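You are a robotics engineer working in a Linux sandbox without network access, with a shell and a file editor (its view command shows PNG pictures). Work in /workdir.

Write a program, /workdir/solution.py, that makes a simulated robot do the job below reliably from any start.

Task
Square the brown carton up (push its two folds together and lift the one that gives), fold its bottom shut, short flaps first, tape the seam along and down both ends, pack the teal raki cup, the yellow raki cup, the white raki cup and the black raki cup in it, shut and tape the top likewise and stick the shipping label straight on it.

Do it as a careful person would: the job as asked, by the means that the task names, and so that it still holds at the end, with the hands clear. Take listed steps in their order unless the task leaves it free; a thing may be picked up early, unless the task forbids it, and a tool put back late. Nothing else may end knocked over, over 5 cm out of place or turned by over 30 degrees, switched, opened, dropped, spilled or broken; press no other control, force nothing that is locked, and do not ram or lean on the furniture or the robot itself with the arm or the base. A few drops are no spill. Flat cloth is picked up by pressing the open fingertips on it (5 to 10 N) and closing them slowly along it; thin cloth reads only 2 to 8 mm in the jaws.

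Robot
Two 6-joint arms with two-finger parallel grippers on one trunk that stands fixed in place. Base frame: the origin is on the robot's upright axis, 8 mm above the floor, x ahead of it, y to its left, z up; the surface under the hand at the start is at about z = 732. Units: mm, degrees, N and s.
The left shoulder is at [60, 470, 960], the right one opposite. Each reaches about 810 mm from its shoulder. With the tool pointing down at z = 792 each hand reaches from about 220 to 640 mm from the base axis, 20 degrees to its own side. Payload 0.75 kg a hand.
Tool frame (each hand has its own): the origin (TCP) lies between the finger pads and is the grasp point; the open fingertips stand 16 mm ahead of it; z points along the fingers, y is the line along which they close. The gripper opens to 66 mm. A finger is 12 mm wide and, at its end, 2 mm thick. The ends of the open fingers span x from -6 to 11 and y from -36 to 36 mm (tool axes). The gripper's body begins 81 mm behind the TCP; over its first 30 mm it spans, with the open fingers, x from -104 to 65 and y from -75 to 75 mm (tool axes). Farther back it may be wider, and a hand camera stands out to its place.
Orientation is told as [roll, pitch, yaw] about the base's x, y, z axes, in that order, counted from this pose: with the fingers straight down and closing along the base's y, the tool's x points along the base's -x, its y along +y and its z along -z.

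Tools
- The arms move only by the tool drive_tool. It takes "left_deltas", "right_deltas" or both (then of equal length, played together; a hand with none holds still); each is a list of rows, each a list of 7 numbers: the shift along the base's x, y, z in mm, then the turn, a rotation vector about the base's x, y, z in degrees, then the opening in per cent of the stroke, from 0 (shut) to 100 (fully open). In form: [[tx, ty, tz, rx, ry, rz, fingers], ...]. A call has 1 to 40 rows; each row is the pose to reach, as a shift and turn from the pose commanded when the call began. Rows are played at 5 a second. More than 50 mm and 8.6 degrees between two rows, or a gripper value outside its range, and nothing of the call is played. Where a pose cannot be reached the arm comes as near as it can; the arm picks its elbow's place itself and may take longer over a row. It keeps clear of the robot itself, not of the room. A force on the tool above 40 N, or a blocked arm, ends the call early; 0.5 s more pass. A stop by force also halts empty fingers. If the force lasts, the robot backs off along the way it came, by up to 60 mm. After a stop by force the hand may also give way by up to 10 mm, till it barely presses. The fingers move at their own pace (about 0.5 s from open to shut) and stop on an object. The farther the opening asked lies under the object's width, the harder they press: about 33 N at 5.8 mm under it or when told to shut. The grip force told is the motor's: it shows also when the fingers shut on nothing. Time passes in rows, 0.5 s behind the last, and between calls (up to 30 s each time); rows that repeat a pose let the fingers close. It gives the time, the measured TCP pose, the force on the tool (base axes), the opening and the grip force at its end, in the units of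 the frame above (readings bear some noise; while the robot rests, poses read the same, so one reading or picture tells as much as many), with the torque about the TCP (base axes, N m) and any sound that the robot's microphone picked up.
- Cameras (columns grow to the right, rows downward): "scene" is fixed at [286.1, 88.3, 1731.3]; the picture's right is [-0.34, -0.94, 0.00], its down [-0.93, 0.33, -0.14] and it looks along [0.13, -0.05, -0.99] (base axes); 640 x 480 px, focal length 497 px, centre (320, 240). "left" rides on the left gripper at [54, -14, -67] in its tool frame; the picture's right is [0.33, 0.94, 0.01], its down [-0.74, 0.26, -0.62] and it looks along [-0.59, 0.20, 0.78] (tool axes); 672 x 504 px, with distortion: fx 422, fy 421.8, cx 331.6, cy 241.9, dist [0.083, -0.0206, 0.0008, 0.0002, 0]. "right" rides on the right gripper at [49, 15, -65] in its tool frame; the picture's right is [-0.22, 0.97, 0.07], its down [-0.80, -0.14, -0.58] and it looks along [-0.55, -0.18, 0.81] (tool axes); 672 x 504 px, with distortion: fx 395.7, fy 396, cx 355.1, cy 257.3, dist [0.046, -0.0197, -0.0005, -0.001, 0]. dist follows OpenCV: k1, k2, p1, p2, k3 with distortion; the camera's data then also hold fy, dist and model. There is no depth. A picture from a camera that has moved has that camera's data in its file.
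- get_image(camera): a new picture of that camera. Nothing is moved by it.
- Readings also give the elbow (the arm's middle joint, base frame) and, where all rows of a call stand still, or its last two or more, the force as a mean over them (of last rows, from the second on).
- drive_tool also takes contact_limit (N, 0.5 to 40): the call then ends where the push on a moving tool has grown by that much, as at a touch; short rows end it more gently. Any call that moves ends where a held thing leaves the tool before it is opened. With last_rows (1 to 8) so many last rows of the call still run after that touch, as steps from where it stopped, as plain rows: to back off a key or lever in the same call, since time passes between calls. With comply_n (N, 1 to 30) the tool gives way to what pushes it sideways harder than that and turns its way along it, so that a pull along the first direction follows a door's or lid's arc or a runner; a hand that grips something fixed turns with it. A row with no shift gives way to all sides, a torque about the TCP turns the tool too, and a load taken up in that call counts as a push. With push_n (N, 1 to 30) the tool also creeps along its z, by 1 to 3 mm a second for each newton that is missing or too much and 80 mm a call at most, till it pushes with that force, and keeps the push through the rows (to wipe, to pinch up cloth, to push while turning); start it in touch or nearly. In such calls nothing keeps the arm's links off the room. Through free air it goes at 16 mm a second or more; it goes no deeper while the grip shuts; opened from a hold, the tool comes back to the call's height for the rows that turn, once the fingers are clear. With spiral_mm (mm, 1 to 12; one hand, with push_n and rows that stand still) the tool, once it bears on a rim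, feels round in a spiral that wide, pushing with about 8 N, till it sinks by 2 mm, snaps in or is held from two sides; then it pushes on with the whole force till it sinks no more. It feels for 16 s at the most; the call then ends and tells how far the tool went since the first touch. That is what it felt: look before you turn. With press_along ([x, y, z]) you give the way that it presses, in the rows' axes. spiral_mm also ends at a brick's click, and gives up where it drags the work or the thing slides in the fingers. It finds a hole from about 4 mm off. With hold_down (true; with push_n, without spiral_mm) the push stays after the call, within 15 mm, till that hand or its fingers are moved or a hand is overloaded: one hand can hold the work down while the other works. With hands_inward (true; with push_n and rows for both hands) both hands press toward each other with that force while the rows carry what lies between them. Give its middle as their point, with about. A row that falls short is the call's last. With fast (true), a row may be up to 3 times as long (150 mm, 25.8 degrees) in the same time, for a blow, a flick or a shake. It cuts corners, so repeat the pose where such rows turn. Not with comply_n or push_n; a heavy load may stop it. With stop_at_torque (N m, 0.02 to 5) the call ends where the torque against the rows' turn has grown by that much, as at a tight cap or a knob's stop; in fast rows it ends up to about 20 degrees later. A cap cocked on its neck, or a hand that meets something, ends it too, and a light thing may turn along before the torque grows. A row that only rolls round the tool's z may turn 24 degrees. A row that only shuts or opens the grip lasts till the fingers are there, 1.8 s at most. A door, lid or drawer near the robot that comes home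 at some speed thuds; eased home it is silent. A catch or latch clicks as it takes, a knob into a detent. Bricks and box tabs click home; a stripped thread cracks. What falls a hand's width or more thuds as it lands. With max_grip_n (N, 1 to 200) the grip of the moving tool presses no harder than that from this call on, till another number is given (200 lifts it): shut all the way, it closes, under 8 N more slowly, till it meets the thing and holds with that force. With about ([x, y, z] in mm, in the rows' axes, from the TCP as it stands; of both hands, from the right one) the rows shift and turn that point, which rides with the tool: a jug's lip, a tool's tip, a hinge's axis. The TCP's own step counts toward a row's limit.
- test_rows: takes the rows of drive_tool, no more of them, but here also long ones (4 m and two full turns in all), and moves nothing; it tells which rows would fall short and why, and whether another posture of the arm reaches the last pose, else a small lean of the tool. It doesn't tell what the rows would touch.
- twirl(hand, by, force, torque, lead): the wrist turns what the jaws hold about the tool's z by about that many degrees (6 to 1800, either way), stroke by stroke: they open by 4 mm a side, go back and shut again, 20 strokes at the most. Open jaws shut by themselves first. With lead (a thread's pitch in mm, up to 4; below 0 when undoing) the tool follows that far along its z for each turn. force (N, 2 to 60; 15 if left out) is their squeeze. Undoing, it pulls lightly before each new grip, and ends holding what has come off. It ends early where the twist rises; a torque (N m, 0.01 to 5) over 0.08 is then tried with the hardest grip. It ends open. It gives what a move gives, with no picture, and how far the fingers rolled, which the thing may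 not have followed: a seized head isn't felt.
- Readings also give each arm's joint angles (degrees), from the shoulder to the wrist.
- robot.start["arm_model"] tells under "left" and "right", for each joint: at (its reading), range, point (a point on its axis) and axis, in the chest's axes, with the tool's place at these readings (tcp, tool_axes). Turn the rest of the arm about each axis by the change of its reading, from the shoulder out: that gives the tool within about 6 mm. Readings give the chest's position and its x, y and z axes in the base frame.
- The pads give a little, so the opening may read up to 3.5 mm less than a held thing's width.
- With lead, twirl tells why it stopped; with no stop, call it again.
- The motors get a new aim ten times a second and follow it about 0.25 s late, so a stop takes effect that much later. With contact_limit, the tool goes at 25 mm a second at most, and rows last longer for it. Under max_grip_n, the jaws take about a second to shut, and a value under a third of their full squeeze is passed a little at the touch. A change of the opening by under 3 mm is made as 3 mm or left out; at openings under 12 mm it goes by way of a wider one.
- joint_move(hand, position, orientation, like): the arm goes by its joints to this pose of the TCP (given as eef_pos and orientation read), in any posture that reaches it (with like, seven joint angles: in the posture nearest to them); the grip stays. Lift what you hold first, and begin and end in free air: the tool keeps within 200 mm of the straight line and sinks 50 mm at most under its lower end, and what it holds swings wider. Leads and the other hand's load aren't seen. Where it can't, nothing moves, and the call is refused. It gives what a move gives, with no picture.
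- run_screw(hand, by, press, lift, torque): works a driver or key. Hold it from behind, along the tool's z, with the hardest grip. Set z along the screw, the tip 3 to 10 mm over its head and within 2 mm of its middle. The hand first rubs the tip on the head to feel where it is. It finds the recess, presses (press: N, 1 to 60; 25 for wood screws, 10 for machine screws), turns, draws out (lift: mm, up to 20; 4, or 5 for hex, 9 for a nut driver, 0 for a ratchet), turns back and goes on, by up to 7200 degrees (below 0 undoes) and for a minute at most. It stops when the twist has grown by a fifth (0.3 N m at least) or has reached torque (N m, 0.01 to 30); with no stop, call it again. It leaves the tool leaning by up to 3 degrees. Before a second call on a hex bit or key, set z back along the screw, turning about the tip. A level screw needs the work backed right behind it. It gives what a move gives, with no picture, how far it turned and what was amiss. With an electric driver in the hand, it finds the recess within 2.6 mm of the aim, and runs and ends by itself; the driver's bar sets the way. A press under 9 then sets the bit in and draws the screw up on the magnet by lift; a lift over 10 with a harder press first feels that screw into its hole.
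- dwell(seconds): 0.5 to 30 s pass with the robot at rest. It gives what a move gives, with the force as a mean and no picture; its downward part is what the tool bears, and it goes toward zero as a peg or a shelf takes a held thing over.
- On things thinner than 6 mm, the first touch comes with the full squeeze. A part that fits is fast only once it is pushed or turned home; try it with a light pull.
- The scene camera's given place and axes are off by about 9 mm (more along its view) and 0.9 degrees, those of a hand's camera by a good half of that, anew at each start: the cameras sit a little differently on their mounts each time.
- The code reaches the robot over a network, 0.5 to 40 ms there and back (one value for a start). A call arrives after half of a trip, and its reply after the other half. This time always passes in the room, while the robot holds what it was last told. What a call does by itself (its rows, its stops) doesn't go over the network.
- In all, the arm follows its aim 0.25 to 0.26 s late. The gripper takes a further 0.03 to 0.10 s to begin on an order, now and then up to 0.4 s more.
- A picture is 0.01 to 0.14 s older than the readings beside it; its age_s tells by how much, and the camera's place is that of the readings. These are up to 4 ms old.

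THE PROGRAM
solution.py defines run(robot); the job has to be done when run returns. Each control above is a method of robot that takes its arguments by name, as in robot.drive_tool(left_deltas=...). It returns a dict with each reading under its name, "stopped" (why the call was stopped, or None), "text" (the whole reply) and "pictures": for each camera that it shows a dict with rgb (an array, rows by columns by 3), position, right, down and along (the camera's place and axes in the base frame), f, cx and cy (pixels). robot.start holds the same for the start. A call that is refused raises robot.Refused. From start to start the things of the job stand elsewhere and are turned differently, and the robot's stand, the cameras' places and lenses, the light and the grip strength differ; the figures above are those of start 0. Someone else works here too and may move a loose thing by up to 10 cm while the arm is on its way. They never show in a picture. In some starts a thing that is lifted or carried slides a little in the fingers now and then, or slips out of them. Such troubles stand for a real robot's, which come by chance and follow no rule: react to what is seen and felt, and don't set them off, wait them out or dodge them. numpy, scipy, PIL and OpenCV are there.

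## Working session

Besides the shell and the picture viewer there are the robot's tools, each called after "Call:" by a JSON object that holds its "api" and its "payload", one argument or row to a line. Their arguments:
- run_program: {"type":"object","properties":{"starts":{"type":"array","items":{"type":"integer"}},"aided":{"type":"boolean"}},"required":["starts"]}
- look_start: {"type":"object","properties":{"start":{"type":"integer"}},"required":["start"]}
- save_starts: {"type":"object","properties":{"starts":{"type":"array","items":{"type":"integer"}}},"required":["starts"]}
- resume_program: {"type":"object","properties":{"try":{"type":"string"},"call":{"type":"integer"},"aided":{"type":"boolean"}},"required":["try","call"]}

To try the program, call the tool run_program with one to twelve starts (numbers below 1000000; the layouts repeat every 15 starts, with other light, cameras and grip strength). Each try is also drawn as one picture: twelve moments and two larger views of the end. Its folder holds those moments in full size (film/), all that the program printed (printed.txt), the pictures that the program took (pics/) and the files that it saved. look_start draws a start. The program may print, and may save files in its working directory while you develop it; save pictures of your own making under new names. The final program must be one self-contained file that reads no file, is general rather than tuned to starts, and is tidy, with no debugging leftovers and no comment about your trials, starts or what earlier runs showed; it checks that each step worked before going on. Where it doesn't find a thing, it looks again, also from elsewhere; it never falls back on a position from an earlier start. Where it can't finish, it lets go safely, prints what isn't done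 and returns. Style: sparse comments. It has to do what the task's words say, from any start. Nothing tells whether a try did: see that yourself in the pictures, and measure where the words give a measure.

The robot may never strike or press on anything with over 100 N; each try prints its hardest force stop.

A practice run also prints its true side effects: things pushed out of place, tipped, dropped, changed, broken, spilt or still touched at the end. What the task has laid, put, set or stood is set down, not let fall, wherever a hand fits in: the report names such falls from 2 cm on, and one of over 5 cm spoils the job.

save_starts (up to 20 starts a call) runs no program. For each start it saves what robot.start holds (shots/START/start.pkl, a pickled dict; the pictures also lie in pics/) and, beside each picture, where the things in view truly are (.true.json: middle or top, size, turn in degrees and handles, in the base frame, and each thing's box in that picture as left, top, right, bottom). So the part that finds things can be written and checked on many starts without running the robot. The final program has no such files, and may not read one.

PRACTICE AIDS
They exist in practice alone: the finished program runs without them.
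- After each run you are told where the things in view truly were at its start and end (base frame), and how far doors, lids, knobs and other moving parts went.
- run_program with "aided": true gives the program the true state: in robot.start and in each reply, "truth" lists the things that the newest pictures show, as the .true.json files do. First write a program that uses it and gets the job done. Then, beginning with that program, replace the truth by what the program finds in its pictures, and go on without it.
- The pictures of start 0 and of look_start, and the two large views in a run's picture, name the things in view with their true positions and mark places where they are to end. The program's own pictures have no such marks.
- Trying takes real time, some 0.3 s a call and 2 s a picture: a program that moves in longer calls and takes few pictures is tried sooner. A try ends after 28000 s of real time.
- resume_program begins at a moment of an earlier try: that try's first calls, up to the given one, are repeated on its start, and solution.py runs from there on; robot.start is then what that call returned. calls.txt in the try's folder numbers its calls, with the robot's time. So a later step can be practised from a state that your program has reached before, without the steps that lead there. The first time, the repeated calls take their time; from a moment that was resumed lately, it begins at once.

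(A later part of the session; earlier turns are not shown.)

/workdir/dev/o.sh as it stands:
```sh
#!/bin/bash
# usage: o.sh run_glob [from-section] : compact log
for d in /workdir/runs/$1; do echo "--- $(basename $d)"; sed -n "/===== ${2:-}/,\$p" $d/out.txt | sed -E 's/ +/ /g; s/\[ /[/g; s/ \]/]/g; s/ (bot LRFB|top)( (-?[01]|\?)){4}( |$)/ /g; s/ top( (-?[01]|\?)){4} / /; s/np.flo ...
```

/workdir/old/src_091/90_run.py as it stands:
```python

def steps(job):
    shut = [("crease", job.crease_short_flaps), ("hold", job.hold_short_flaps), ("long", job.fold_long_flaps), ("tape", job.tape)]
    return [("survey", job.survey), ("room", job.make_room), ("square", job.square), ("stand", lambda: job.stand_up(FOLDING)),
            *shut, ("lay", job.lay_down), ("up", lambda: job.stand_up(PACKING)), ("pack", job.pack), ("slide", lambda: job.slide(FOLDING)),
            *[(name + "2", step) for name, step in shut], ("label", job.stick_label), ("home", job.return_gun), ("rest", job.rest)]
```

```bash
cd /workdir && sed -n 400,780p src/80_job.py; cat src/90_run.py
```

```text
                self.reach(arm, poses, opening, ON_CARTON)

        left, right = self.arms
        flat = self.carton.shear < FLAT + 2
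        if flat:
            self.make_room()
        self.close_in(plan, self.arms)
        base, slack = self.carton.base @ shift(9, 0, 0), self.carton.shear
        if flat:
            tries = (self.crack(base, height) for height in (7.9, 8.7, 7.1))
            high = next((high for high in tries if high is not None), None)
            if high is None:
                raise Failed("the flat carton does not give")
        else:
            high = CARD / 2 * (1 - cos(slack))
            self.move(left.to(left_fold(base, 18, 2)), right.to(right_fold(base, slack, up=high)), step=6)
            self.squeeze(base, slack, 2, high)
        self.guesses += [Carton.lying(self.slid(base, 60), shear) for shear in (FLAT, 20, 50, 80)]
        for shear, force in ((32, 7), (42, 5.5), (56, 4), (72, 3.5)):
            if shear > slack:
                self.squeeze(base, shear, max(force * (shear - slack) / (shear - FLAT), 2), high)
                rep(self, f'squeezed {shear}')  # DEV
        base = self.slid(base, 90)
        for shear, down in ((80, 4), (88, 7), (95, 11)):
            self.move(left.to(left_fold(base, up=2), push=2 * base[:3, 0]),
                      right.to(right_fold(base, shear, 35, 10, up=high), push=along(base, [-3, 0, -down])), step=5)
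        self.move(left.to([left_fold(base, 20, 4), left_fold(base, 40, 20)]),
                  right.to([right_fold(base, shear, 38, 10, up=high) for shear in (100, 105)], push=along(base, [-2, 0, -10])), step=6)
        self.put_carton(Carton.lying(base, 89), *self.guesses)
        self.rest(left)
        arc = [right_fold(base, shear, 42, 10, up=high) for shear in np.linspace(95, 141, 6)]
        for _ in range(5):
            self.move(right.to(arc[1:], push=along(base, [-1, 0, -6])), step=7)
            self.move(right.to(arc[-2::-1], push=-4 * Z), step=7)
        self.move(right.to([right_fold(base, shear, 38, 10, up=high + up) for shear, up in ((90, 2), (84, 2), (82, 40))]), step=4)
        self.see_carton()

    def lead(self, ways, spot):
        """Takes the carton to the spot by an open long flap, along the easiest of ways(carton)."""
        def plan(carton):
            options = ways(carton)
            return options[self.reach(arm, options, 38, ("carton", "arm"))]

        arm = self.left
        self.rest(self.right)
        way = self.close_in(plan, [arm])
        self.move(arm.to(way[1:3]), step=7)
        self.grasp(arm, "carton's flap", 1.2, 22)
        self.put_carton(self.standing(spot), self.carton)
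        self.move(arm.to(way[3:-1]), step=7)
        self.move(arm.to(way[-1]), step=3)
        rep(self, 'down', arm)  # DEV
        self.open(arm, 24)
        self.move(arm.to(way[-1] @ shift(0, 0, -60)), step=10)
        self.see_carton()

    def standing(self, spot):
        return self.carton.but(pose=self.station(spot) @ shift(0, 0, self.carton.foot))

    def set_up(self, spot):
        """Has the carton stand square on the spot with its mouth up, however it is now."""
        for _ in range(6):
            mouth, goal = self.carton.pose[2, 2], self.standing(spot).pose
            if mouth < -0.5:
                self.lay_down()
            elif mouth < 0.5 and self.carton.shear < 87:
                self.square()
            elif mouth < 0.5:
                self.lead(lambda carton: {a: raising(carton, self.station(spot), a) for a in (30, 40, 15, 0)}, spot)
            elif distance(self.carton.pose, goal) > 40:
                holds = list(itertools.product((BACK, FRONT), (30, 15, 45, 58)))
                self.lead(lambda carton: {hold: sliding(carton, goal, *hold) for hold in holds}, spot)
            else:
                return
        raise Failed("the carton does not stand where it should")

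    def lay_down(self):
        """Tips the carton from its open flaps on to its side, between both hands."""
        def plan(carton):
            here = place(*origin(carton.pose)[:2], self.table, heading(carton.pose))
            way = tipping(here, self.station(LYING), np.linspace(180, 90, 7), carton.foot, 0)
            way = carton.but(pose=np.r_[way[[0, 0, 0]], shift(0, 0, 15) @ way, way[[-1, -1]]])
            gaps = np.r_[25, 8, np.zeros(9), 20]
            holds = {left: {around: clasp(way, around, gaps) for around in (10, -10, 30, 50, 70)},
                     right: {a: pivot(way, *a, gaps) for a in itertools.product((45, 35), (30, 40, 50))}}
            return way, {arm: options[self.reach(arm, options, 50 * (arm is left), ("carton", "arm"))]
                         for arm, options in holds.items()}

        left, right = self.arms
        way, ways = self.close_in(plan, self.arms)
        self.put_carton(way.but(pose=way.pose[-1]), self.carton)
        self.move(*[arm.to(ways[arm][1:3]) for arm in self.arms], step=5)
        self.move(*[arm.to(ways[arm][2:-1], push=-6 * arm.sign * way.pose[2:-1, :3, 0]) for arm in self.arms], step=6)
        self.move(*[arm.to(ways[arm][-2:]) for arm in self.arms], step=5)
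        self.see_carton()

    def turn_over(self):
        if not self.carton.sealed:
            STATE['top'] = True  # DEV
            self.put_carton(Carton(self.carton.pose @ turn(0, 180), 90, sealed=True))
        self.set_up(PACKING)

    def shut(self):
        if self.carton.folds[FRONT] < 30:
            self.set_up(FOLDING)
            self.crease_short_flaps()
            self.hold_short_flaps()
        if self.carton.folds[BACK] < 30:
            self.fold_long_flaps()
        if self.carton.folds[BACK] < 30:
            raise Failed("the flaps do not stay folded")

    def crease_short_flaps(self):
        def plan(carton):
            for arm, side in hands:
                poses = [shift(0, 0, 60) @ short_push(carton, side, 0, 10)]
                self.reach(arm, poses + [short_push(carton, side, fold) for fold in (0, 45, 102)], 22, ("carton", "arm"), (0,))

        def bend(folds, force=0, gap=0):
            shapes = [(carton.but(shear=np.interp(fold, [10, 35], [carton.shear, 90])), fold) for fold in folds]
            self.move(*[arm.to([short_push(shape, side, fold, gap) for shape, fold in shapes],
                               push=[-force * min(1, fold / 40) * shape.flap(side, fold)[:3, 2] for shape, fold in shapes])
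                        for arm, side in hands], step=5)

        hands = list(zip(self.arms, (LEFT, RIGHT)))
        self.close_in(plan, self.arms)
        carton = self.carton
        self.put_carton(carton.but(shear=89, folds=CREASED), carton)
        bend([0], gap=7)
        for folds in ([0, 15, 30, 45, 60, 75, 90, 102], [80, 102]):
            bend(folds, 3)
            bend([80, 55])
        bend([50], gap=15)
        self.see_carton()
        if self.carton.folds[LEFT] < 30:
            raise Failed("the short flaps do not bend")

    def hold_short_flaps(self):
        """Ends with the left hand on both of them."""
        def plan(carton):
            spans = [short_span(carton, fold) for fold in (56, 70, 85, 100)]
            holds = [short_hold(carton, fold) for fold in (56, 70, 85, 96)]
            self.reach(right, [short_hold(carton, 56, 15)] + holds, 60, ("carton", "arm"))
            self.reach(left, [shift(-40 * carton.pose[:3, 0]) @ short_span(carton, 56, 30)] + spans, STROKE, ("carton", "arm"))
            return carton, spans, holds

        left, right = self.arms
        carton, spans, holds = self.close_in(plan, self.arms)
        self.move(right.to(holds, push=-4 * Z), step=4)
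        self.move(left.to(short_span(carton, 56, 8)), step=8)
        self.move(left.to(spans, push=-2 * Z), step=4)
        self.move(left.to(spans[-1], push=-10 * Z))
        self.move(right.to(shift(along(carton.pose, [60, 0, 40])) @ right.target), step=10)
        rep(self, 'span')  # DEV
        self.put_carton(carton.but(folds=(0, 100, 0, 100)), carton)

    def fold_long_flaps(self):
        """Folds them over the short flaps, and by them turns the carton to where it is taped."""
        def take(arm, folds):
            side, fold = sides[arm], carton.folds[sides[arm]]
            folds = np.maximum(folds, fold)
            slants[arm] = self.reach(arm, {slant: np.r_[
                long_pinch(carton, side, fold, slant, vec(70, 0)), long_pinch(carton, side, folds, slant),
                long_pinch(turning, side, 44, slant), long_pinch(turned, side, ends[arm], slant)]
                for slant in (55, 48, 42, 62, 35)}, 30, ("carton", "arm"))
            self.move(arm.to(long_pinch(carton, side, fold, slants[arm])), step=7)
            self.grasp(arm, "long flap", 1.2, 6)
            bend(arm, carton, folds)

        def leg(arm, shape, folds):
            poses = long_pinch(shape, sides[arm], np.array(folds), slants[arm])
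            twist = -np.clip(6 * np.array(folds), 0, 200)[..., None] * shape.wall(sides[arm])[..., :3, 0]
            return arm.to(poses, push=np.c_[np.tile(-2 * Z, (len(poses), 1)), twist])

        def bend(arm, shape, folds):
            self.move(leg(arm, shape, folds), step=6)

        def release(arm, fold):
            self.move(arm.to(arm.target))
            self.open(arm, 20)
            self.move(arm.to(long_pinch(turned, sides[arm], fold, slants[arm], 70)), step=10)

        left, right = self.arms
        carton, turned = self.carton, self.standing(TAPING[self.carton.sealed])
        turning = carton.but(pose=shift(0, 0, vec(5, 5, 5, 5, 5, 0)) @ between(carton.pose, turned.pose, 6))
        sides, slants = {left: BACK, right: FRONT}, {}
        ends = {left: vec(47, 52), right: vec(60, 75, 88)}
        take(right, [10, 20, 30, 38])
        if left.push.any():
            self.move(left.to(shift(0, 0, 100) @ left.target), step=6)
            self.move(left.to(shift(along(carton.pose, [-80, 0, 40])) @ left.target))
        self.put_carton(*[shape.but(folds=folds) for folds in (HALF_SHUT, CREASED) for shape in (carton, turned)])
        take(left, [10, 20, 32, 44])
        self.move(*[leg(arm, turning, [44] * 6) for arm in self.arms], step=7)
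        rep(self, 'turned')  # DEV
        bend(right, turned, [*ends[right], 65, 42])
        release(right, 42)
        bend(left, turned, ends[left])
        self.put_carton(*[turned.but(shear=90, folds=folds) for folds in (SHUT, HALF_SHUT, CREASED)])
        seam = seam_of(turned)
        self.reach(right, [press(seam, -40, 5, h, 0, 55) for h in (85, 0)], STROKE, ("carton", "arm"))
        self.move(right.to(press(seam, -40, 5, 36, 0, 55), push=-4 * Z), step=5)
        release(left, 52)
        self.press_shut(seam, -40, 0, 55)
        self.move(right.to(press(seam, -40, 0, 70, 0, 55)), step=6)
        self.see_carton()

    def press_shut(self, seam, s, stagger, pitch):
        """The right hand comes down on both long flaps, then draws its fingertips straight toward the seam."""
        for across, force in ((61, 10), (52, 11), (43, 13), (35, 15), (28, 18)):
            pose = press(seam, s, 0, 0, atan2(stagger, across), pitch)
            self.move(self.right.to(pose, norm([stagger, across]), -force * Z), step=5)
        rep(self, 'pressed', self.right)  # DEV

    def present_gun(self):
        """Brings the gun to the carton and sees how it sits in the hand."""
        left, right = self.arms
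        self.rest(right)
        self.park_gun(self.stations())
        self.take_gun([TAPING_PITCH])
        seam = seam_of(self.carton)
        self.reach(left, gun_on(seam, *np.r_[TAPE_READY[:1], TAPE_ALONG[:4]].T[:3]) @ left.grip, 0, ("carton", "arm"), (0,), 4)
        gun = at(left.target @ inv(left.grip), [150, 0, -29])
        views = [self.look(right, gun, along(seam, eye)) for eye in ([210, -210, 60], [40, -280, 80])]
        grip, fit = find_grip(self.picture(left), views, left.pose)
        self.robot.log('grip', gfmt(grip), round(fit, 2), self.robot.truth and gfmt(true_grip(self)))  # DEV
        if fit < 1.1:
            raise Failed("the tape gun sits badly in the hand")
        self.carry_gun(grip)
        self.move(left.to(shift(60 * seam[:3, 1]) @ left.target), step=8)

    def taping_grip(self, seam):
        """The grip on the gun, canted about the roller as little as brings its whole way within reach."""
        way = gun_on(seam, *np.vstack([TAPE_READY, TAPE_UP, TAPE_ALONG, TAPE_DOWN, TAPE_OFF]).T[:3])
        grips = shift(ROLLER) @ turn(1, vec(0, 2.5, -2.5, 5, -5)) @ shift(-ROLLER) @ self.left.grip
        eases = [min(self.rate(self.left, way @ grip, 0, ("carton", "arm"), (0,))[0], 5) for grip in grips]
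        self.robot.log('cant', np.array(eases))  # DEV
        if max(eases) < -2:
            raise Failed("the seam is out of reach")
        return grips[np.argmax(eases)]

    def tape(self):
        def done():
            return self.carton.folds[BACK] > 80 and taped(self.views, self.carton)

        if self.carton.folds[BACK] < 80:
            self.set_up(TAPING[self.carton.sealed])
        if not done():
            self.present_gun()
            self.see_carton()
            self.lay_tape(seam_of(self.carton))
            self.lay_gun(self.things["gun"])
            self.see_carton()
        STATE['red'] = []; taped(self.views, self.carton); self.robot.log('red', STATE['red'])  # DEV
        if not done():
            raise Failed("the tape does not lie all along the seam")

    def lay_tape(self, seam):
        """Rolls it up one end, along the seam and down the other end, while the right hand holds the flaps; cuts it."""
        def roll(*way, step=3):
            s, h, lean, forward, up = np.vstack(way).T
            poses, force = gun_on(seam, s, h, lean) @ grip, along(seam, vec(forward, 0, up))
            twist = np.cross(at(seam, vec(s, 0, h)) - origin(poses), force)
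            self.move(left.to(poses, push=np.c_[force, twist]), step=step)
            rollerlog(self, f'{s[-1]} {h[-1]} {lean[-1]}', roller())  # DEV
            return self.heard

        def roller():
            return at(inv(seam) @ left.pose @ inv(grip), ROLLER)

        left, right = self.arms
        grip = self.taping_grip(seam)
        self.reach(right, press(seam, 42, 0, vec(85, 0), 23, 44), STROKE, ("carton", "arm"), (0,))
        self.press_shut(seam, 42, 26, 44)
        roll(TAPE_READY, step=8)
        give = 0
        for h in (-40, *range(-40, -17, 3)):
            sticks = "rip" in roll([give - 110, h, -29, 4.5, 0])
            # What the gun gives in the grip is missing from the push.
            give = np.clip(roller()[0] + 106, 0, 16)
            if sticks:
                break
        else:
            raise Failed("the tape does not stick")
        self.put_carton(*[self.carton.but(folds=folds) for folds in (SHUT, TAPED)])
        self.guesses.reverse()  # DEV
        roll([give - 110, h + 5, -29, 4.5, 0])
        for lift in give + vec(0, 10, 20):
            roll(TAPE_UP[:2] + [give, 0, 0, 0, 0], TAPE_UP[2:4] + [0, lift, 0, 0, 0], TAPE_UP[4:])
            if roller()[0] > -90:
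                break
        else:
            raise Failed("the roller does not get over the carton's edge")
        self.move(right.to([press(seam, 48, 0, 25, 42, 44), press(seam, 30, -56, 35, 48, 40)]), step=8)
        self.move(right.to(press(seam, -10, -48, 20, 55, 35), 0), step=12)
        roll(TAPE_ALONG, step=4)
        # Under the weight of both hands at once, the carton would sway on its open flaps.
        self.move(right.to(press(seam, 0, 0, 12, 48, 40)), step=10)
        self.move(right.to(press(seam, 0, 0, 0, 48, 40), push=-19 * Z), step=5)
        rep(self, 'side', right)  # DEV
        roll(TAPE_DOWN, step=4)
        for h in range(-27, -40, -3):
            # The more the gun gives, the lower the roller already is.
            if roll([110, h, 66, -5, -1]) or roller() @ (X + Z) < 68:
                break
        for lean in range(60, 14, -5):
            if "snap" in roll([110, h - 2, lean, -3, 0]):
                break
        roll(TAPE_OFF, step=6)
        self.move(right.to(press(seam, 0, 0, 70, 48, 40)), step=6)

    # The label

    def take_label(self):
        arm, (s, h) = self.right, LABEL_PEEL.T
        self.rest(self.left)
        holds = {(pitch, askew): label_pinch(s, 0, h, pitch, askew) for askew in (0, 15, 25) for pitch in (20, 27, 34)}
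        hold = holds[self.approach("label", arm, holds, 24, (0, 180))]
        way = self.things["label"] @ hold
        self.move(arm.to(way[1:3]), step=5)
        self.open(arm, 0, max_grip_n=200)
        self.move(arm.to(way[3:]), step=5)
        arm.hold("label", balls=LABEL_SHAPE)
        lablog(self, 'peeled')  # DEV

    def stick_label(self):
        def plan(carton):
            spots = {aside: seam_of(carton) @ shift(0, aside, 0) for aside in (-26, 26)}
            spot = spots[self.reach(right, {k: spot @ straight for k, spot in spots.items()}, 0, ("carton", "arm"), step=4)]
            self.face(left, origin(spot) + 60 * Z, along(spot, [30, 0, 240]))
            return spot

        left, right = self.arms
        s, h, pitch = LABEL_LAY.T
        straight = label_pinch(s, 0, h, pitch, 0)
        if not right.held:
            self.take_label()
        spot = self.close_in(plan, [left])
        roll = 180 * (right.pose[:3, 0] @ (spot @ straight[0])[:3, 0] < 0)
        (slid, aside, askew), fit = find_pinch(self.picture(left), right.pose @ turn(2, roll))
        lablog(self, f'over {slid:.1f} {aside:.1f} {askew:.1f} fit {fit:.2f}', spot)  # DEV
        if fit < 0.3:
            right.hold(None)
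            raise Failed("the label is not in the hand")
        way = spot @ label_pinch(s + slid, aside, h, pitch, askew)
        self.reach(right, way, 0, ("carton", "arm"), step=4)
        self.move(right.to(way[:-2]), step=4)
        self.dab_label(spot, [(25, 0)])
        self.open(right, 8)
        right.hold(None)
        self.label = spot
        self.move(right.to(way[-2:]), step=4)
        self.move(left.to(shift(0, 0, 50) @ left.target), step=6)

    def dab_label(self, label, points):
        """Presses on the points in turn, and stays on the last; a stroke would drag the carton along."""
        s, aside, h = np.vstack([(*points[0], 50), *[(*point, h) for point in points for h in (12, 0, 12)]]).T
        ways = {pitch: press(label, s, aside, h, -90, pitch) for pitch in (72, 60)}
        way = ways[self.reach(self.left, ways, 0, ("carton", "arm"))]
        for k in range(2, len(way), 3):
            self.move(self.left.to(way[k - 2:k]), step=8)
            self.move(self.left.to(way[k], push=-7 * Z), step=3)
            rep(self, 'dab', self.left)  # DEV

    def see_label(self):
        """The label's pose on the carton; it has to lie straight and within the top."""
        self.see_carton()
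        top = seam_of(self.carton)
        label = inv(top) @ self.label
        crooked = wrap(heading(label), 180)
        self.robot.log('label', origin(label), round(crooked, 1)); lablog(self, 'true', top)  # DEV
        overhang = np.abs(at(label, LABEL_OUTLINE[0])[:, :2]) - vec(LENGTH, WIDTH) / 2 - CARD
        if abs(crooked) > 8 or overhang.max() > 0:
            raise Failed("the label does not lie straight on the carton")
        return top @ place(*origin(label), crooked)

    def smooth_label(self):
        self.rest(self.right)
        self.dab_label(self.see_label(), [(9, 0), (-9, 0), (-27, 0), (-45, 24), (-45, -24), (45, -24), (45, 24)])
        self.move(self.left.to(shift(0, 0, 50) @ self.left.target), step=6)
        self.see_label()
def steps(job):
    return [("look over the table", job.survey),
            ("square the carton up", job.set_up, FOLDING),
            ("fold its bottom shut", job.shut),
            ("tape its bottom", job.tape),
            ("turn it over", job.turn_over),
            *[(f"pack the {name} cup", job.pack, name) for name in CUPS],
            ("fold its top shut", job.shut),
            ("tape its top", job.tape),
            ("stick the label on", job.stick_label),
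            ("smooth the label down", job.smooth_label),
            ("put the tape gun back", job.return_gun),
            ("take the hands away", job.rest)]


def run(robot):
    job = Job(robot)
    left = steps(job)
    try:
        while left:
            job.attempt(*left[0][1:])
            del left[0]
    except (Failed, robot.Refused) as failure:
        print(f"Stopped because {failure}. Not done:", ", ".join(step[0] for step in left))
```

```bash
cd /workdir && cat src/60_holds.py src/70_bench.py
```

```text
# ------------------------------------------------- how the hands take hold

TAPING_PITCH = 49
GUN_HOLDS = {pitch: shift(0, 0, vec(110, 0)) @ gun_grip(49, 0, pitch) for pitch in (TAPING_PITCH, 57, 66, 75, 85)}
GUN_SHAPE = np.array([[x, 0, 0, 18] for x in range(-50, 70, 25)] + [[205, -15, 0, 27], [234, -33, 0, 20]]
                     + [[130 + 30 * cos(a), 26 + 30 * sin(a), 0, 33] for a in range(0, 360, 60)])
CUP_SHAPE = [[0, 0, z, 25] for z in (17, 33)]
LABEL_SHAPE = [[x, 0, z, 25] for x in (-20, 20) for z in (25, 60, 95)]

# The roller's way: along the seam, above the top, the gun's lean, its push along and up.
TAPE_READY = np.array([[-150, 0, -12, 0, 0], [-122, -40, -29, 0, 0]])
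TAPE_UP = np.array([[-110, -15, -29, 4.5, 2], [-110, 0, -28, 4.5, 2], [-109, 14, -27, 3, 2], [-99, 17, -25, 3, 1],
                    [-97, 12, -23, 3, -5], [-92, 12, -22, 3, -8], [-89, 12, -20, 2.5, -13]])
TAPE_ALONG = np.array([[-70, 12, -5, 1, -10], [-30, 12, 10, 1, -10], [30, 12, 25, 1, -10], [75, 12, 42, 1, -10],
                       [90, 12, 52, 1, -9], [104, 16, 60, 1, -1]])
TAPE_DOWN = np.array([[115, 12, 66, 1, 0], [115, -4, 66, 0.5, -1], [110, -5, 66, -3, -1], [110, -12, 66, -4, -1],
                      [110, -23, 66, -4.5, -1]])
TAPE_OFF = np.array([[130, -30, 50, 0, 0], [170, -20, 50, 0, 0], [170, 60, 30, 0, 0]])


# The way of the fingertips that hold the label: along it from its middle, above it, their pitch.
LABEL_PEEL = np.array([[-78, 40], [-70, 0], [-43, 0], [-45, 3], [-60, 10], [-85, 30], [-100, 70], [-100, 110]])
LABEL_LAY = np.array([[-39, 80, 10], [-37, 45, 5], [-37, 35, 5], [-38, 28, 8], [-39, 20, 13], [-40, 12, 20], [-41, 8, 27],
                      [-70, 9, 27], [-100, 60, 27]])


def poke(base, u, w, side, lean, opening, tilt=0):
    """A hand leaning in from one side (1: right), its lower fingertip u along and w above the base."""
    return base @ shift(u, 0, w) @ turn(0, tilt) @ pointing([0, 0, 0], 90 + 90 * side, 90 - lean, 90 * side) \
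        @ shift(0, opening / 2, 0)


def left_fold(base, gap=0, up=0):
    return poke(base, -LENGTH / 2 - 1.5 - gap, up, -1, 45, 0)


def right_fold(base, shear, lean=20, tilt=0, gap=0, up=0):
    return poke(base, LENGTH / 2 + WIDTH * cos(shear) + gap, CARD + WIDTH * sin(shear) + up, 1, lean, STROKE, tilt)


def lip_pinch(carton, slant, fold=0, pitch=0, back=0, side=BACK):
    """The fingers on both faces of an open long flap, in its middle, slanting in from the left."""
    hand = frame([0, 0, 0], [(1 - side) * sin(slant), -cos(slant), 0], X) @ shift(0, 0, -back)
    return carton.flap(side, fold) @ shift(0, 56, 0) @ turn(0, pitch) @ hand


def dab(arm, points):
    """The fingertips on the points, as steeply as the arm can reach them."""
    out = (points - arm.shoulder)[..., :2]
    pitch = np.interp(norm(out), [590, 650, 710], [78, 63, 49])
    return pointing(points, atan2(out[..., 1], out[..., 0]), pitch, 90 * arm.sign)


def tipping(start, end, angles, foot, lift):
    """Poses of a carton that goes from one spot to another as it tips (0: mouth up, 90: lying, 180: mouth down)."""
    spots = np.concatenate([[start], between(start, end, len(angles) - 1)])
    heights = np.maximum(foot * cos(angles), -OPEN_HEIGHT * cos(angles)) + (WIDTH / 2 + CARD) * sin(angles)
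    return spots @ shift(0, 0, heights + lift) @ turn(0, angles)


def short_push(carton, side, fold, gap=0):
    """One finger's pad on the outside of a short flap; the finger's side would slide on it."""
    out, sign = carton.wall(side)[:3, 2], 2 - side
    return pointing(at(carton.flap(side, fold), [0, 60, 2 + gap]), atan2(-out[1], -out[0]), 55,
                    sign * np.interp(fold, [45, 85], [90, 118])) @ shift(0, 11 * sign, 0)


def short_hold(carton, fold, gap=0):
    """Both fingertips on the right flap, from far out."""
    return pointing(at(carton.flap(RIGHT, fold), [0, 40, 5 + gap]), heading(carton.pose) + 180, 30)


def short_span(carton, fold, gap=0):
    """From above, with one fingertip on each short flap."""
    x, y = carton.pose[:3, 0], carton.pose[:3, 1]
    return frame(at(carton.flap(LEFT, fold), [0, 62.5, 2 + gap]) + 34 * x - 5 * y, -Z, y) @ shift(-TIP)


def long_pinch(carton, side, fold, slant, back=0):
    """The fingers on both faces of a long flap, near its corner."""
    return carton.flap(side, fold) @ frame([77, 52, 0], [-sin(slant), -cos(slant), 0], -Y) @ shift(0, 0, -back)


def clasp(carton, around, gap):
    """Both fingertips on the left wall, steeply enough for their pads to grip it."""
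    return carton.wall(LEFT) @ pointing(vec(max(-45, 25 * sin(around) - 61), 0, 3 + gap), around, 77)


def pivot(carton, askew, pitch, gap):
    """The shut fingers opposite the clasp, for the carton to turn about."""
    return pointing(origin(carton.wall(RIGHT) @ shift(45, 0, 5 + gap)), heading(carton.pose) + 180 + askew, pitch)


def seam_of(carton):
    """The frame in the middle of the shut mouth, its x toward the left wall."""
    return carton.pose @ place(0, 0, SHUT_HEIGHT, 180)


def press(seam, s, aside, h, askew, pitch):
    return seam @ pointing(vec(s, aside, h + 6 * cos(pitch)), askew, pitch)


def gun_on(seam, s, h, lean):
    return seam @ shift(s, 0, h) @ turn(1, lean) @ frame([0, 0, 0], Y, -Z) @ shift(-ROLLER)


def cup_pinch(side, tilt):
    """The fingers on both sides of a cup's wall, toward the cup's y (side 1) or -y."""
    return shift(0, 19.5 * side, CUP_HEIGHT - 1) @ turn(1, 180 - tilt) @ shift(-TIP[0], 0, 0)


def cup_clasp(slant, roll, spin=0):
    """The fingers round a cup's sleeve, slanting from its mouth (0) toward its foot (180)."""
    return shift(0, 0, 27) @ turn(2, spin) @ turn(1, 180 - slant) @ turn(2, roll) @ shift(0, 0, -4 - abs(spin) / 5)


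CUP_RIGHTING = [cup_clasp(43, 0), cup_clasp(48, 180)]


def down_into(carton, berth):
    """The ways of a cup down to its place in the carton, leaning so that the gripper misses the flaps."""
    u, w = np.sign(berth)
    spot = carton.pose @ place(*berth, 6 - SHUT_HEIGHT, 90 * w)
    return [spot @ shift(0, 0, vec(180, 110, 25, 3)) @ turn(0, vec(lean, lean / 2, 0, 0) - 6 * u * w) @ turn(1, vec(6, 3, 0, 0))
            for lean in (0, 14, -14)]
# -------------------------------------------------------- what stands where

CUPS = ("teal", "yellow", "white", "black")
MAP_CELL = 4
MAP = level(0, half=(270, 680), cell=MAP_CELL)
# A point of the table and where to look at it from.
TABLE_LOOKS = {
    "left": [(450, 560, -60, -30, 310), (450, 390, -60, 40, 300), (440, 200, -80, 130, 300), (440, 60, 60, 160, 260)],
    "right": [(400, -420, -40, -20, 310), (440, -270, -60, -80, 300), (330, -120, 0, -120, 290),
              (520, -120, -130, -140, 280), (440, 100, -40, -170, 290)]}


class Bench(Motion):
    """Knows where the things on the table are, and keeps that up by looking."""

    def __init__(self, robot):
        super().__init__(robot)
        self.table = 742.0
        self.carton = self.bare = self.gun_home = self.label = None
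        self.things, self.berths, self.guesses, self.views, self.lost = {}, {}, [], [], []

    def put(self, name, pose):
        self.things[name] = pose
        self.room[name] = [box(pose, *b) for b in {"gun": GUN_BOXES, "label": FEEDER_BOXES}.get(name, CUP_BOXES)]

    def put_carton(self, carton, *others):
        """Notes how the carton should be now, and how else it may be."""
        self.carton, self.guesses, self.room["carton"] = carton, [carton, *others], carton.panels()

    def put_table(self, top, leaflet, half_width):
        self.room["table"] = [box(np.eye(4), [100, -1900, 600], [1200, 1900, top])]
        self.room["leaflet"] = [box(leaflet @ turn(1, -LEAFLET_SLOPE), [0, -half_width, -200], [400, half_width, 0])]

    def rest(self, *arms):
        for arm in arms or self.arms:
            self.go(arm, REST, STROKE)

    def scan(self, arms):
        views = []
        for arm in arms:
            views += [self.look(arm, vec(x, y, self.table), vec(*eye)) for x, y, *eye in TABLE_LOOKS[arm.name]]
            self.rest(arm)
        return views

    def survey(self):
        self.put_table(845, shift(530, 290, 700), 620)
        for arm in self.arms:
            self.anchor(arm)
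        self.rest()
        views, slanted = self.scan(self.arms), []
        for arm in self.arms:
            for q in SURVEY[arm.name]:
                self.go(arm, vec(*q))
                slanted.append(self.picture(arm))
            self.rest(arm)
        leaflet = find_leaflet(calibrate(self.arms, views + slanted))
        self.put_table(self.table, leaflet, 300)
        base, fit = find_flat_carton(views, self.backdrop(), self.table, 6)
        if fit < 0.85:
            raise Failed("the flat carton is not to be seen")
        self.table = base[2, 3] + 1
        self.put_table(self.table, leaflet, 300)
        self.put_carton(Carton.lying(shift(Z) @ base, FLAT))
        for name in ("gun", "label") + CUPS:
            if not self.spot(name, views + slanted, level(self.table)):
                self.seek(name)
        self.gun_home = self.things["gun"]
        points = MAP + self.table * Z
        known = gap_to(self.obstacles(("table", "leaflet", "trunk", "label")), points + 5 * Z) < 25
        self.bare = ndimage.binary_closing(bare_table(views + slanted, points) | known, iterations=4)

    def backdrop(self):
        """What may show brown without being the carton: the leaflet and the floor before the table."""
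        return self.room["leaflet"] + [box(np.eye(4), [-900, -2000, 700], [230, 2000, self.table - 10])]

    def find(self, name, views, points):
        """The thing's pose at one of the points of the table, and how well the views show it."""
        if name == "gun":
            return find_gun(views, points)
        if name == "label":
            return find_label(views, points + LABEL_LIES * Z)
        return find_cup(views, points, name, self.obstacles(("table", "trunk", "carton") + CUPS))

    def spot(self, name, views, points, within=np.inf):
        """Notes the thing's place if the views show it, no farther than within from where it was."""
        pose, fit = self.find(name, views, points)
        self.robot.log('spot', name, len(views), fmt(pose), round(fit, 2), off(self, name, pose))  # DEV
        least = 0.3 if name in CUPS and len(views) > 1 else 0.2
        found = fit > least and distance(self.things.get(name, pose), pose) < within
        if found:
            self.put(name, pose)
        return found

    def around(self, name):
        return level(self.table, origin(self.things[name])[:2], (300, 300) if name == "gun" else (170, 170))

    def nearest_arm(self, point):
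        return min(self.arms, key=lambda arm: norm(point - arm.shoulder) + 150 * (arm is self.left))

    def spot_fallen(self, name, views):
        """Likewise for a cup that is not upright, by its brown sleeve where the table was bare."""
        if name not in CUPS or self.bare is None:
            return False
        known = [(pose, half + 8) for pose, half in self.obstacles(("table", "trunk", "label", name))]
        point, brown = brown_spot(views, known + self.backdrop(), MAP + (self.table + 30) * Z, self.bare)
        self.robot.log('brown', point, round(brown, 2))  # DEV
        if brown < 0.1:
            return False
        arm = self.nearest_arm(point)
        views = [self.look(arm, point, vec(x, y * arm.sign, z)) for x, y, z in ((-120, 0, 170), (20, -120, 170), (20, 70, 200))]
        pose, fit = find_fallen_cup(views, level(self.table, point[:2], (18, 18), 3).reshape(-1, 3))
        self.robot.log('fallen', at(pose, [0, 0, 25]), pose[:3, 2], round(fit, 2), cuplog(self, name))  # DEV
        if fit > 0.3:
            self.put(name, pose)
        return fit > 0.3

    def spot_packed(self, name):
        """Notes where the cup is in the open carton, if a look into it shows it."""
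        pose, floor = self.carton.pose, self.table + 2 * CARD
        self.rest(self.left)
        views = [self.look(self.right, at(pose, [u, 0, -20]), along(pose, [30 - u, w, 280]))
                 for u, w in ((-40, -30), (40, 0), (0, 30))]
        cup, fit = find_cup(views, level(floor, origin(pose)[:2], (130, 130)), name, [])
        if fit < 0.4:
            points = grid(np.arange(-70, 71, 4), np.arange(-44, 45, 4), [floor - pose[2, 3]]).reshape(-1, 3)
            cup, fit = find_fallen_cup(views, at(pose, points[self.elbow_room(points) > 44]))
        self.robot.log('inside', at(cup, [0, 0, 25]), cup[:3, 2], round(fit, 2), cuplog(self, name))  # DEV
        berth = at(inv(pose) @ cup, CUP_HEIGHT / 2 * Z)
        if fit >= 0.4 and (np.abs(berth[:2]) < [LENGTH / 2, WIDTH / 2]).all():
            self.berths[name] = berth
        return name in self.berths

    def elbow_room(self, points):
        """How far points in the carton are from the middle of the nearest cup in it."""
        return np.min([norm(points[..., :2] - berth[:2]) for berth in (200 * X, *self.berths.values())], 0)

    def seek(self, name):
        """Looks for a thing from above its last place, then all over the table."""
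        if name in self.things:
            middle = at(self.things[name], GUN_MIDDLE if name == "gun" else 20 * Z)
            arm = self.nearest_arm(middle)
            views = [self.look(arm, middle, vec(x, -80 * arm.sign, 270)) for x in (-100, 20)]
            if self.spot(name, views, self.around(name)) or self.spot_fallen(name, views):
                return
        self.rest()
        views = self.scan(self.arms)
        if not (self.spot(name, views, level(self.table)) or self.spot_fallen(name, views)):
            raise Failed(f"the {name} is not to be seen")

    def approach(self, name, arm, holds, opening, rolls=(0,)):
        """Brings the hand before a thing, ready for one of the holds {key: poses in the thing's frame}."""
        def come():
            return self.reach(arm, {k: self.things[name] @ poses for k, poses in holds.items()}, opening, (name,), rolls)

        for _ in range(4):
            thing, key = self.things[name], come()
            if self.spot(name, [self.picture(arm)], self.around(name), 12):
                return key
            self.seek(name)
            if distance(thing, self.things[name]) < 12:
                return come()
        raise Failed(f"the {name} does not stay in its place")

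    def see_carton(self):
        """Finds the carton anew, near one of the guesses."""
        carton = self.carton
        for wander in (90, 240):
            middle = origin(carton.pose)
            views = [self.look(arm, middle, vec(x, -y * arm.sign, z)) for arm in self.arms if not arm.held
                     for x, y, z in ((-90, 150, 390), (0, 330, 280))]
            if self.label is not None and not self.spot_label(views, wander):
                continue
            carton, fit = fit_carton(views, self.backdrop(), self.guesses, (15, 15, 0, 6, 5))
            if fit < 0.925:
                other, better = fit_carton(views, self.backdrop(), self.guesses, (15, 15, 0, 6, 5), wander)
                carton, fit = (other, better) if better > fit + 0.02 else (carton, fit)
            self.robot.log('carton', fmt(carton.pose), round(carton.shear), carton.folds.round(), round(fit, 2), coff(self, carton))  # DEV
            if fit > 0.85:
                self.views = views
                return self.put_carton(carton)
        raise Failed("the carton does not look as it should")

    def spot_label(self, views, wander):
        """Notes where the label is on the carton, and masks it in the views, as it would not pass for card."""
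        label, fit = find_label(views, level(self.label[2, 3], origin(self.label)[:2], (wander + 100,) * 2))
        r, _, b = colour_at(views, at(label, LABEL_MARGIN))
        found = fit > 0.3 and r < 1.27 * b
        self.robot.log('label fit', round(fit, 2), round(r / b, 2))  # DEV
        if found:
            self.label = label
            for view in views:
                view.mask(at(label, 1.1 * LABEL_OUTLINE[0]))
        return found

    def close_in(self, plan, arms):
        """Brings the hands before the carton as plan does, and sees that it is still there."""
        for _ in range(3):
            carton = self.carton
            chosen = plan(carton)
            fit = agreement([self.picture(arm) for arm in arms], self.backdrop(), carton)
            self.robot.log('close in', round(fit, 2))  # DEV
            if fit > 0.8:
                return chosen
            self.see_carton()
            if distance(carton.pose, self.carton.pose) < 8:
                return plan(self.carton)
        raise Failed("the carton does not stay in its place")

    def spare(self, points, busy, ignore):
        """How far points of the table are from its edge, from things on it and from the busy boxes."""
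        cells = (points[..., :2] - MAP[0, 0, :2]) / MAP_CELL
        bare = ndimage.map_coordinates(ndimage.distance_transform_edt(self.bare), np.moveaxis(cells, -1, 0), order=1)
        return np.minimum(MAP_CELL * bare, gap_to(self.obstacles(("table", "trunk") + ignore) + list(busy), points))
```

```bash
cd /workdir && dev/o.sh 116_start100 tape | sed -n 1,75p | cut -c1-200
```

```text
--- 116_start100
#313 ===== tape t 730.8
#318 spot gun 1 [453 468 764][0 0 -11] 0.3 [-4 2.5 0.8 0.2]
#320 grasp tape gun left 21.6
#333 grip x48 y-1 z1 p47.5 1.76 x47 y-1 z4 p48.7
#342 carton [385 76 851][0 0 -136] 102 [48 87 48 87] 0.86 off[-9.3 -10.7 0 -0.1 0.1 0.5] true 90 [48.7 86.6 48.2 86.7]
#342 cant [5 5 5 5 5]
#348 pressed wall 90 90 90 bot LRFB 90 90 90 90 [352 136 851][-90 0 -136] R e[0 1 0] F[-1 -2 15] w39
#349 -122 -40 -29 [-122 1 -41] true [-133 2 -40] lean-30 F [-0 3 -4] [395 86 -136 90 90]
(rip) #350 -110 -40 -29 [-96 -4 -40] true [-111 -2 -41] lean-29 F [-1 -7 -4] [397 87 -136 90 90]
#351 -99.65728808676135 -35 -29 [-93 -4 -36] true [-110 -2 -39] lean-28 F [-3 -8 -4] [396 87 -136 90 90]
(rip, rip, rip) #353 -89 12 -20 [-94 11 -15] true [-110 13 -16] lean-19 F [-2 -5 -3] [397 87 -136 90 90]
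(rip) #355 -89 12 -20 [-95 11 -15] true [-110 14 -16] lean-19 F [-3 -6 -4] [396 88 -136 90 90]
(rip) #357 -89 12 -20 [-95 12 -15] true [-111 17 -15] lean-19 F [-1 -6 -3] [396 88 -136 90 90]
#357 RETRY the roller does not get over the carton's edge ['tape2107', 'lay_tape2149']
(snap) #370 laid 0 [-1.8 0.5 -1.8]
#389 carton [395 86 851][0 0 -136] 91 [90 90 90 90] 0.92 off[-1 -1.6 0.1 0.1 0 -0.6] true 90 [90 89.7 90 89.7]
#396 spot gun 1 [453 468 764][0 0 -10] 0.32 [-3.9 1.8 0.8 0.7]
#398 grasp tape gun left 21.6
#411 grip x48 y-1 z0 p47.7 1.68 x47 y-1 z3 p49.6
#420 carton [388 78 851][0 0 -135] 101 [90 90 90 90] 0.88 off[-7.9 -10.2 0.1 0 0 0.4] true 90 [90 89.7 90 89.7]
#420 cant [5 5 5 5 5]
#426 pressed top ? -0 2 -4 [353 139 851][-90 0 -135] R e[-1 0 0] F[-2 -2 15] w39
#427 -122 -40 -29 [-122 1 -40] true [-135 1 -38] lean-29 F [-0 3 -4] [397 90 -135 90 90]
(rip) #428 -110 -40 -29 [-95 -6 -40] true [-110 -5 -40] lean-29 F [-2 -6 -5] [398 91 -135 90 90]
(rip) #429 -99.2162693437655 -35 -29 [-92 -3 -36] true [-111 -5 -39] lean-28 F [-3 -7 -5] [398 91 -135 90 90]
(rip, rip) #431 -89 12 -20 [-94 12 -16] true [-110 11 -17] lean-19 F [-3 -5 -3] [398 91 -135 90 90]
(rip) #433 -89 12 -20 [-95 12 -13] true [-110 16 -13] lean-19 F [-2 -5 -3] [398 91 -135 90 90]
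(rip) #435 -89 12 -20 [-94 12 -17] true [-109 14 -16] lean-19 F [-2 -6 -4] [398 91 -135 90 90]
#435 RETRY the roller does not get over the carton's edge ['tape2107', 'lay_tape2149']
(snap) #448 laid 0 [-0.2 0.2 -2]
#467 carton [397 90 851][0 0 -135] 91 [90 90 90 90] 0.92 off[-0.7 -1.7 0.1 0 -0 -0.2] true 90 [90 89.7 90 89.7]
#474 spot gun 1 [453 469 764][0 0 -9] 0.31 [-4 2.1 0.8 0.6]
#476 grasp tape gun left 21.6
#489 grip x48 y-2 z2 p48 1.9 x48 y-0 z3 p49.4
#498 carton [395 85 851][0 0 -135] 96 [90 90 90 90] 0.89 off[-3.1 -5.9 0 -0.1 0 0.2] true 90 [90 89.7 90 89.7]
#498 cant [5 5 5 5 5]
#504 pressed top ? ? 2 -4 [355 142 851][-90 0 -135] R e[0 0 0] F[-1 -2 16] w39
#505 -122 -40 -29 [-123 1 -42] true [-129 3 -40] lean-29 F [-0 4 -4] [400 93 -135 90 90]
(rip) #506 -110 -40 -29 [-100 -2 -41] true [-111 -1 -42] lean-28 F [-2 -7 -4] [401 94 -134 90 90]
#507 -104.03823460826194 -35 -29 [-98 -1 -38] true [-111 -1 -40] lean-28 F [-4 -7 -5] [401 94 -134 90 90]
(rip, rip, rip) #508 -89 12 -20 [-77 -1 8] true [-81 -1 12] lean-23 F [-1 -3 5] [401 94 -134 90 90]
(rip, rip, rip, rip) #512 >> heard: rip, rip, rip, rip
(rip, rip, rip) #513 104 16 60 [111 2 12] true [101 -5 11] lean60 F [-3 1 -4] [401 94 -135 90 90]
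#515 side top ? -0 ? -4 [357 143 851][-90 0 -135] R e[-2 1 0] F[0 0 16] w0
(rip) #516 110 -23 66 [114 0 -28] true [112 -5 -38] lean62 F [5 5 -2] [401 94 -135 90 90]
(rip) #517 110 -27 66 [113 -1 -33] true [111 -5 -42] lean62 F [5 6 -2] [401 94 -135 90 90]
#518 110 -29 60 [112 -1 -32] true [113 -6 -43] lean55 F [7 4 -5] [401 94 -135 90 90]
#519 110 -29 55 [111 1 -31] true [112 -6 -41] lean51 F [7 2 -6] [401 94 -134 90 90]
#520 110 -29 50 [110 0 -32] true [113 -7 -42] lean45 F [6 2 -5] [401 94 -134 90 90]
(snap) #521 110 -29 45 [110 1 -32] true [112 -6 -39] lean40 F [8 2 -5] [401 94 -134 90 90]
#522 170 60 30 [174 -1 60] true [177 -8 55] lean26 F [0 0 -6] [401 94 -134 90 90]
#528 laid 8 [-2.5 -0.7 0.6]
#546 carton [401 93 851][0 0 -134] 90 [90 90 90 90] 0.92 off[-0.3 -1.3 0.1 0.1 0 0.6] true 90 [90.3 90 90.4 90]
#546 red [135, 133, 132, 124, 120, 120, 128, 129, 129, 127, 128, 127, 124, 127, 126, 125, 125]
#546 ===== turn t 1354.8
#553 close in 0.93
#571 carton [417 68 808][90 0 -112] 90 [0 0 0 0] 0.93 off[-1.9 -2.5 -0.5 -0.3 -0.7 -0.7] true 90 [0 -0 1.1 0.4]
#576 close in 0.88
#578 grasp carton's flap left 10.5
#581 down top ? -0 -2 -3 [433 -25 786][91 1 -105] L e[3 1 3] F[0 0 2] w2
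#597 carton [352 -1 782][0 0 -108] 90 [0 0 0 0] 0.87 off[-2.4 -1.9 0.2 -0 0 -7.1] true 90 [-2.7 -0 -6.5 0.4]
#597 ===== teal t 1483.8
#603 spot teal 1 [504 -127 735][0 0 0] 0.45 [0.9 1.7 0.8 0]
#605 grasp teal cup right 3.8
#610 close in 0.91
#616 spot teal 1 [392 9 742][0 0 0] 0.38 [1 -5.1 6.8 0]
#616 packed [-34 30] true [-27 33 -17] 14 159.0
#616 ===== yellow t 1531.3
#620 spot yellow 1 [377 -340 735][0 0 0] 0.44 [2 0.8 0.8 0]
#622 grasp yellow cup right 4.8
#627 close in 0.89
#633 spot yellow 1 [371 -47 742][0 0 0] 0.32 [2.7 -2.8 -0.2 0]
#633 packed [37 30] true [36 29 -16] 0 -38.0
#633 ===== white t 1568.5
```

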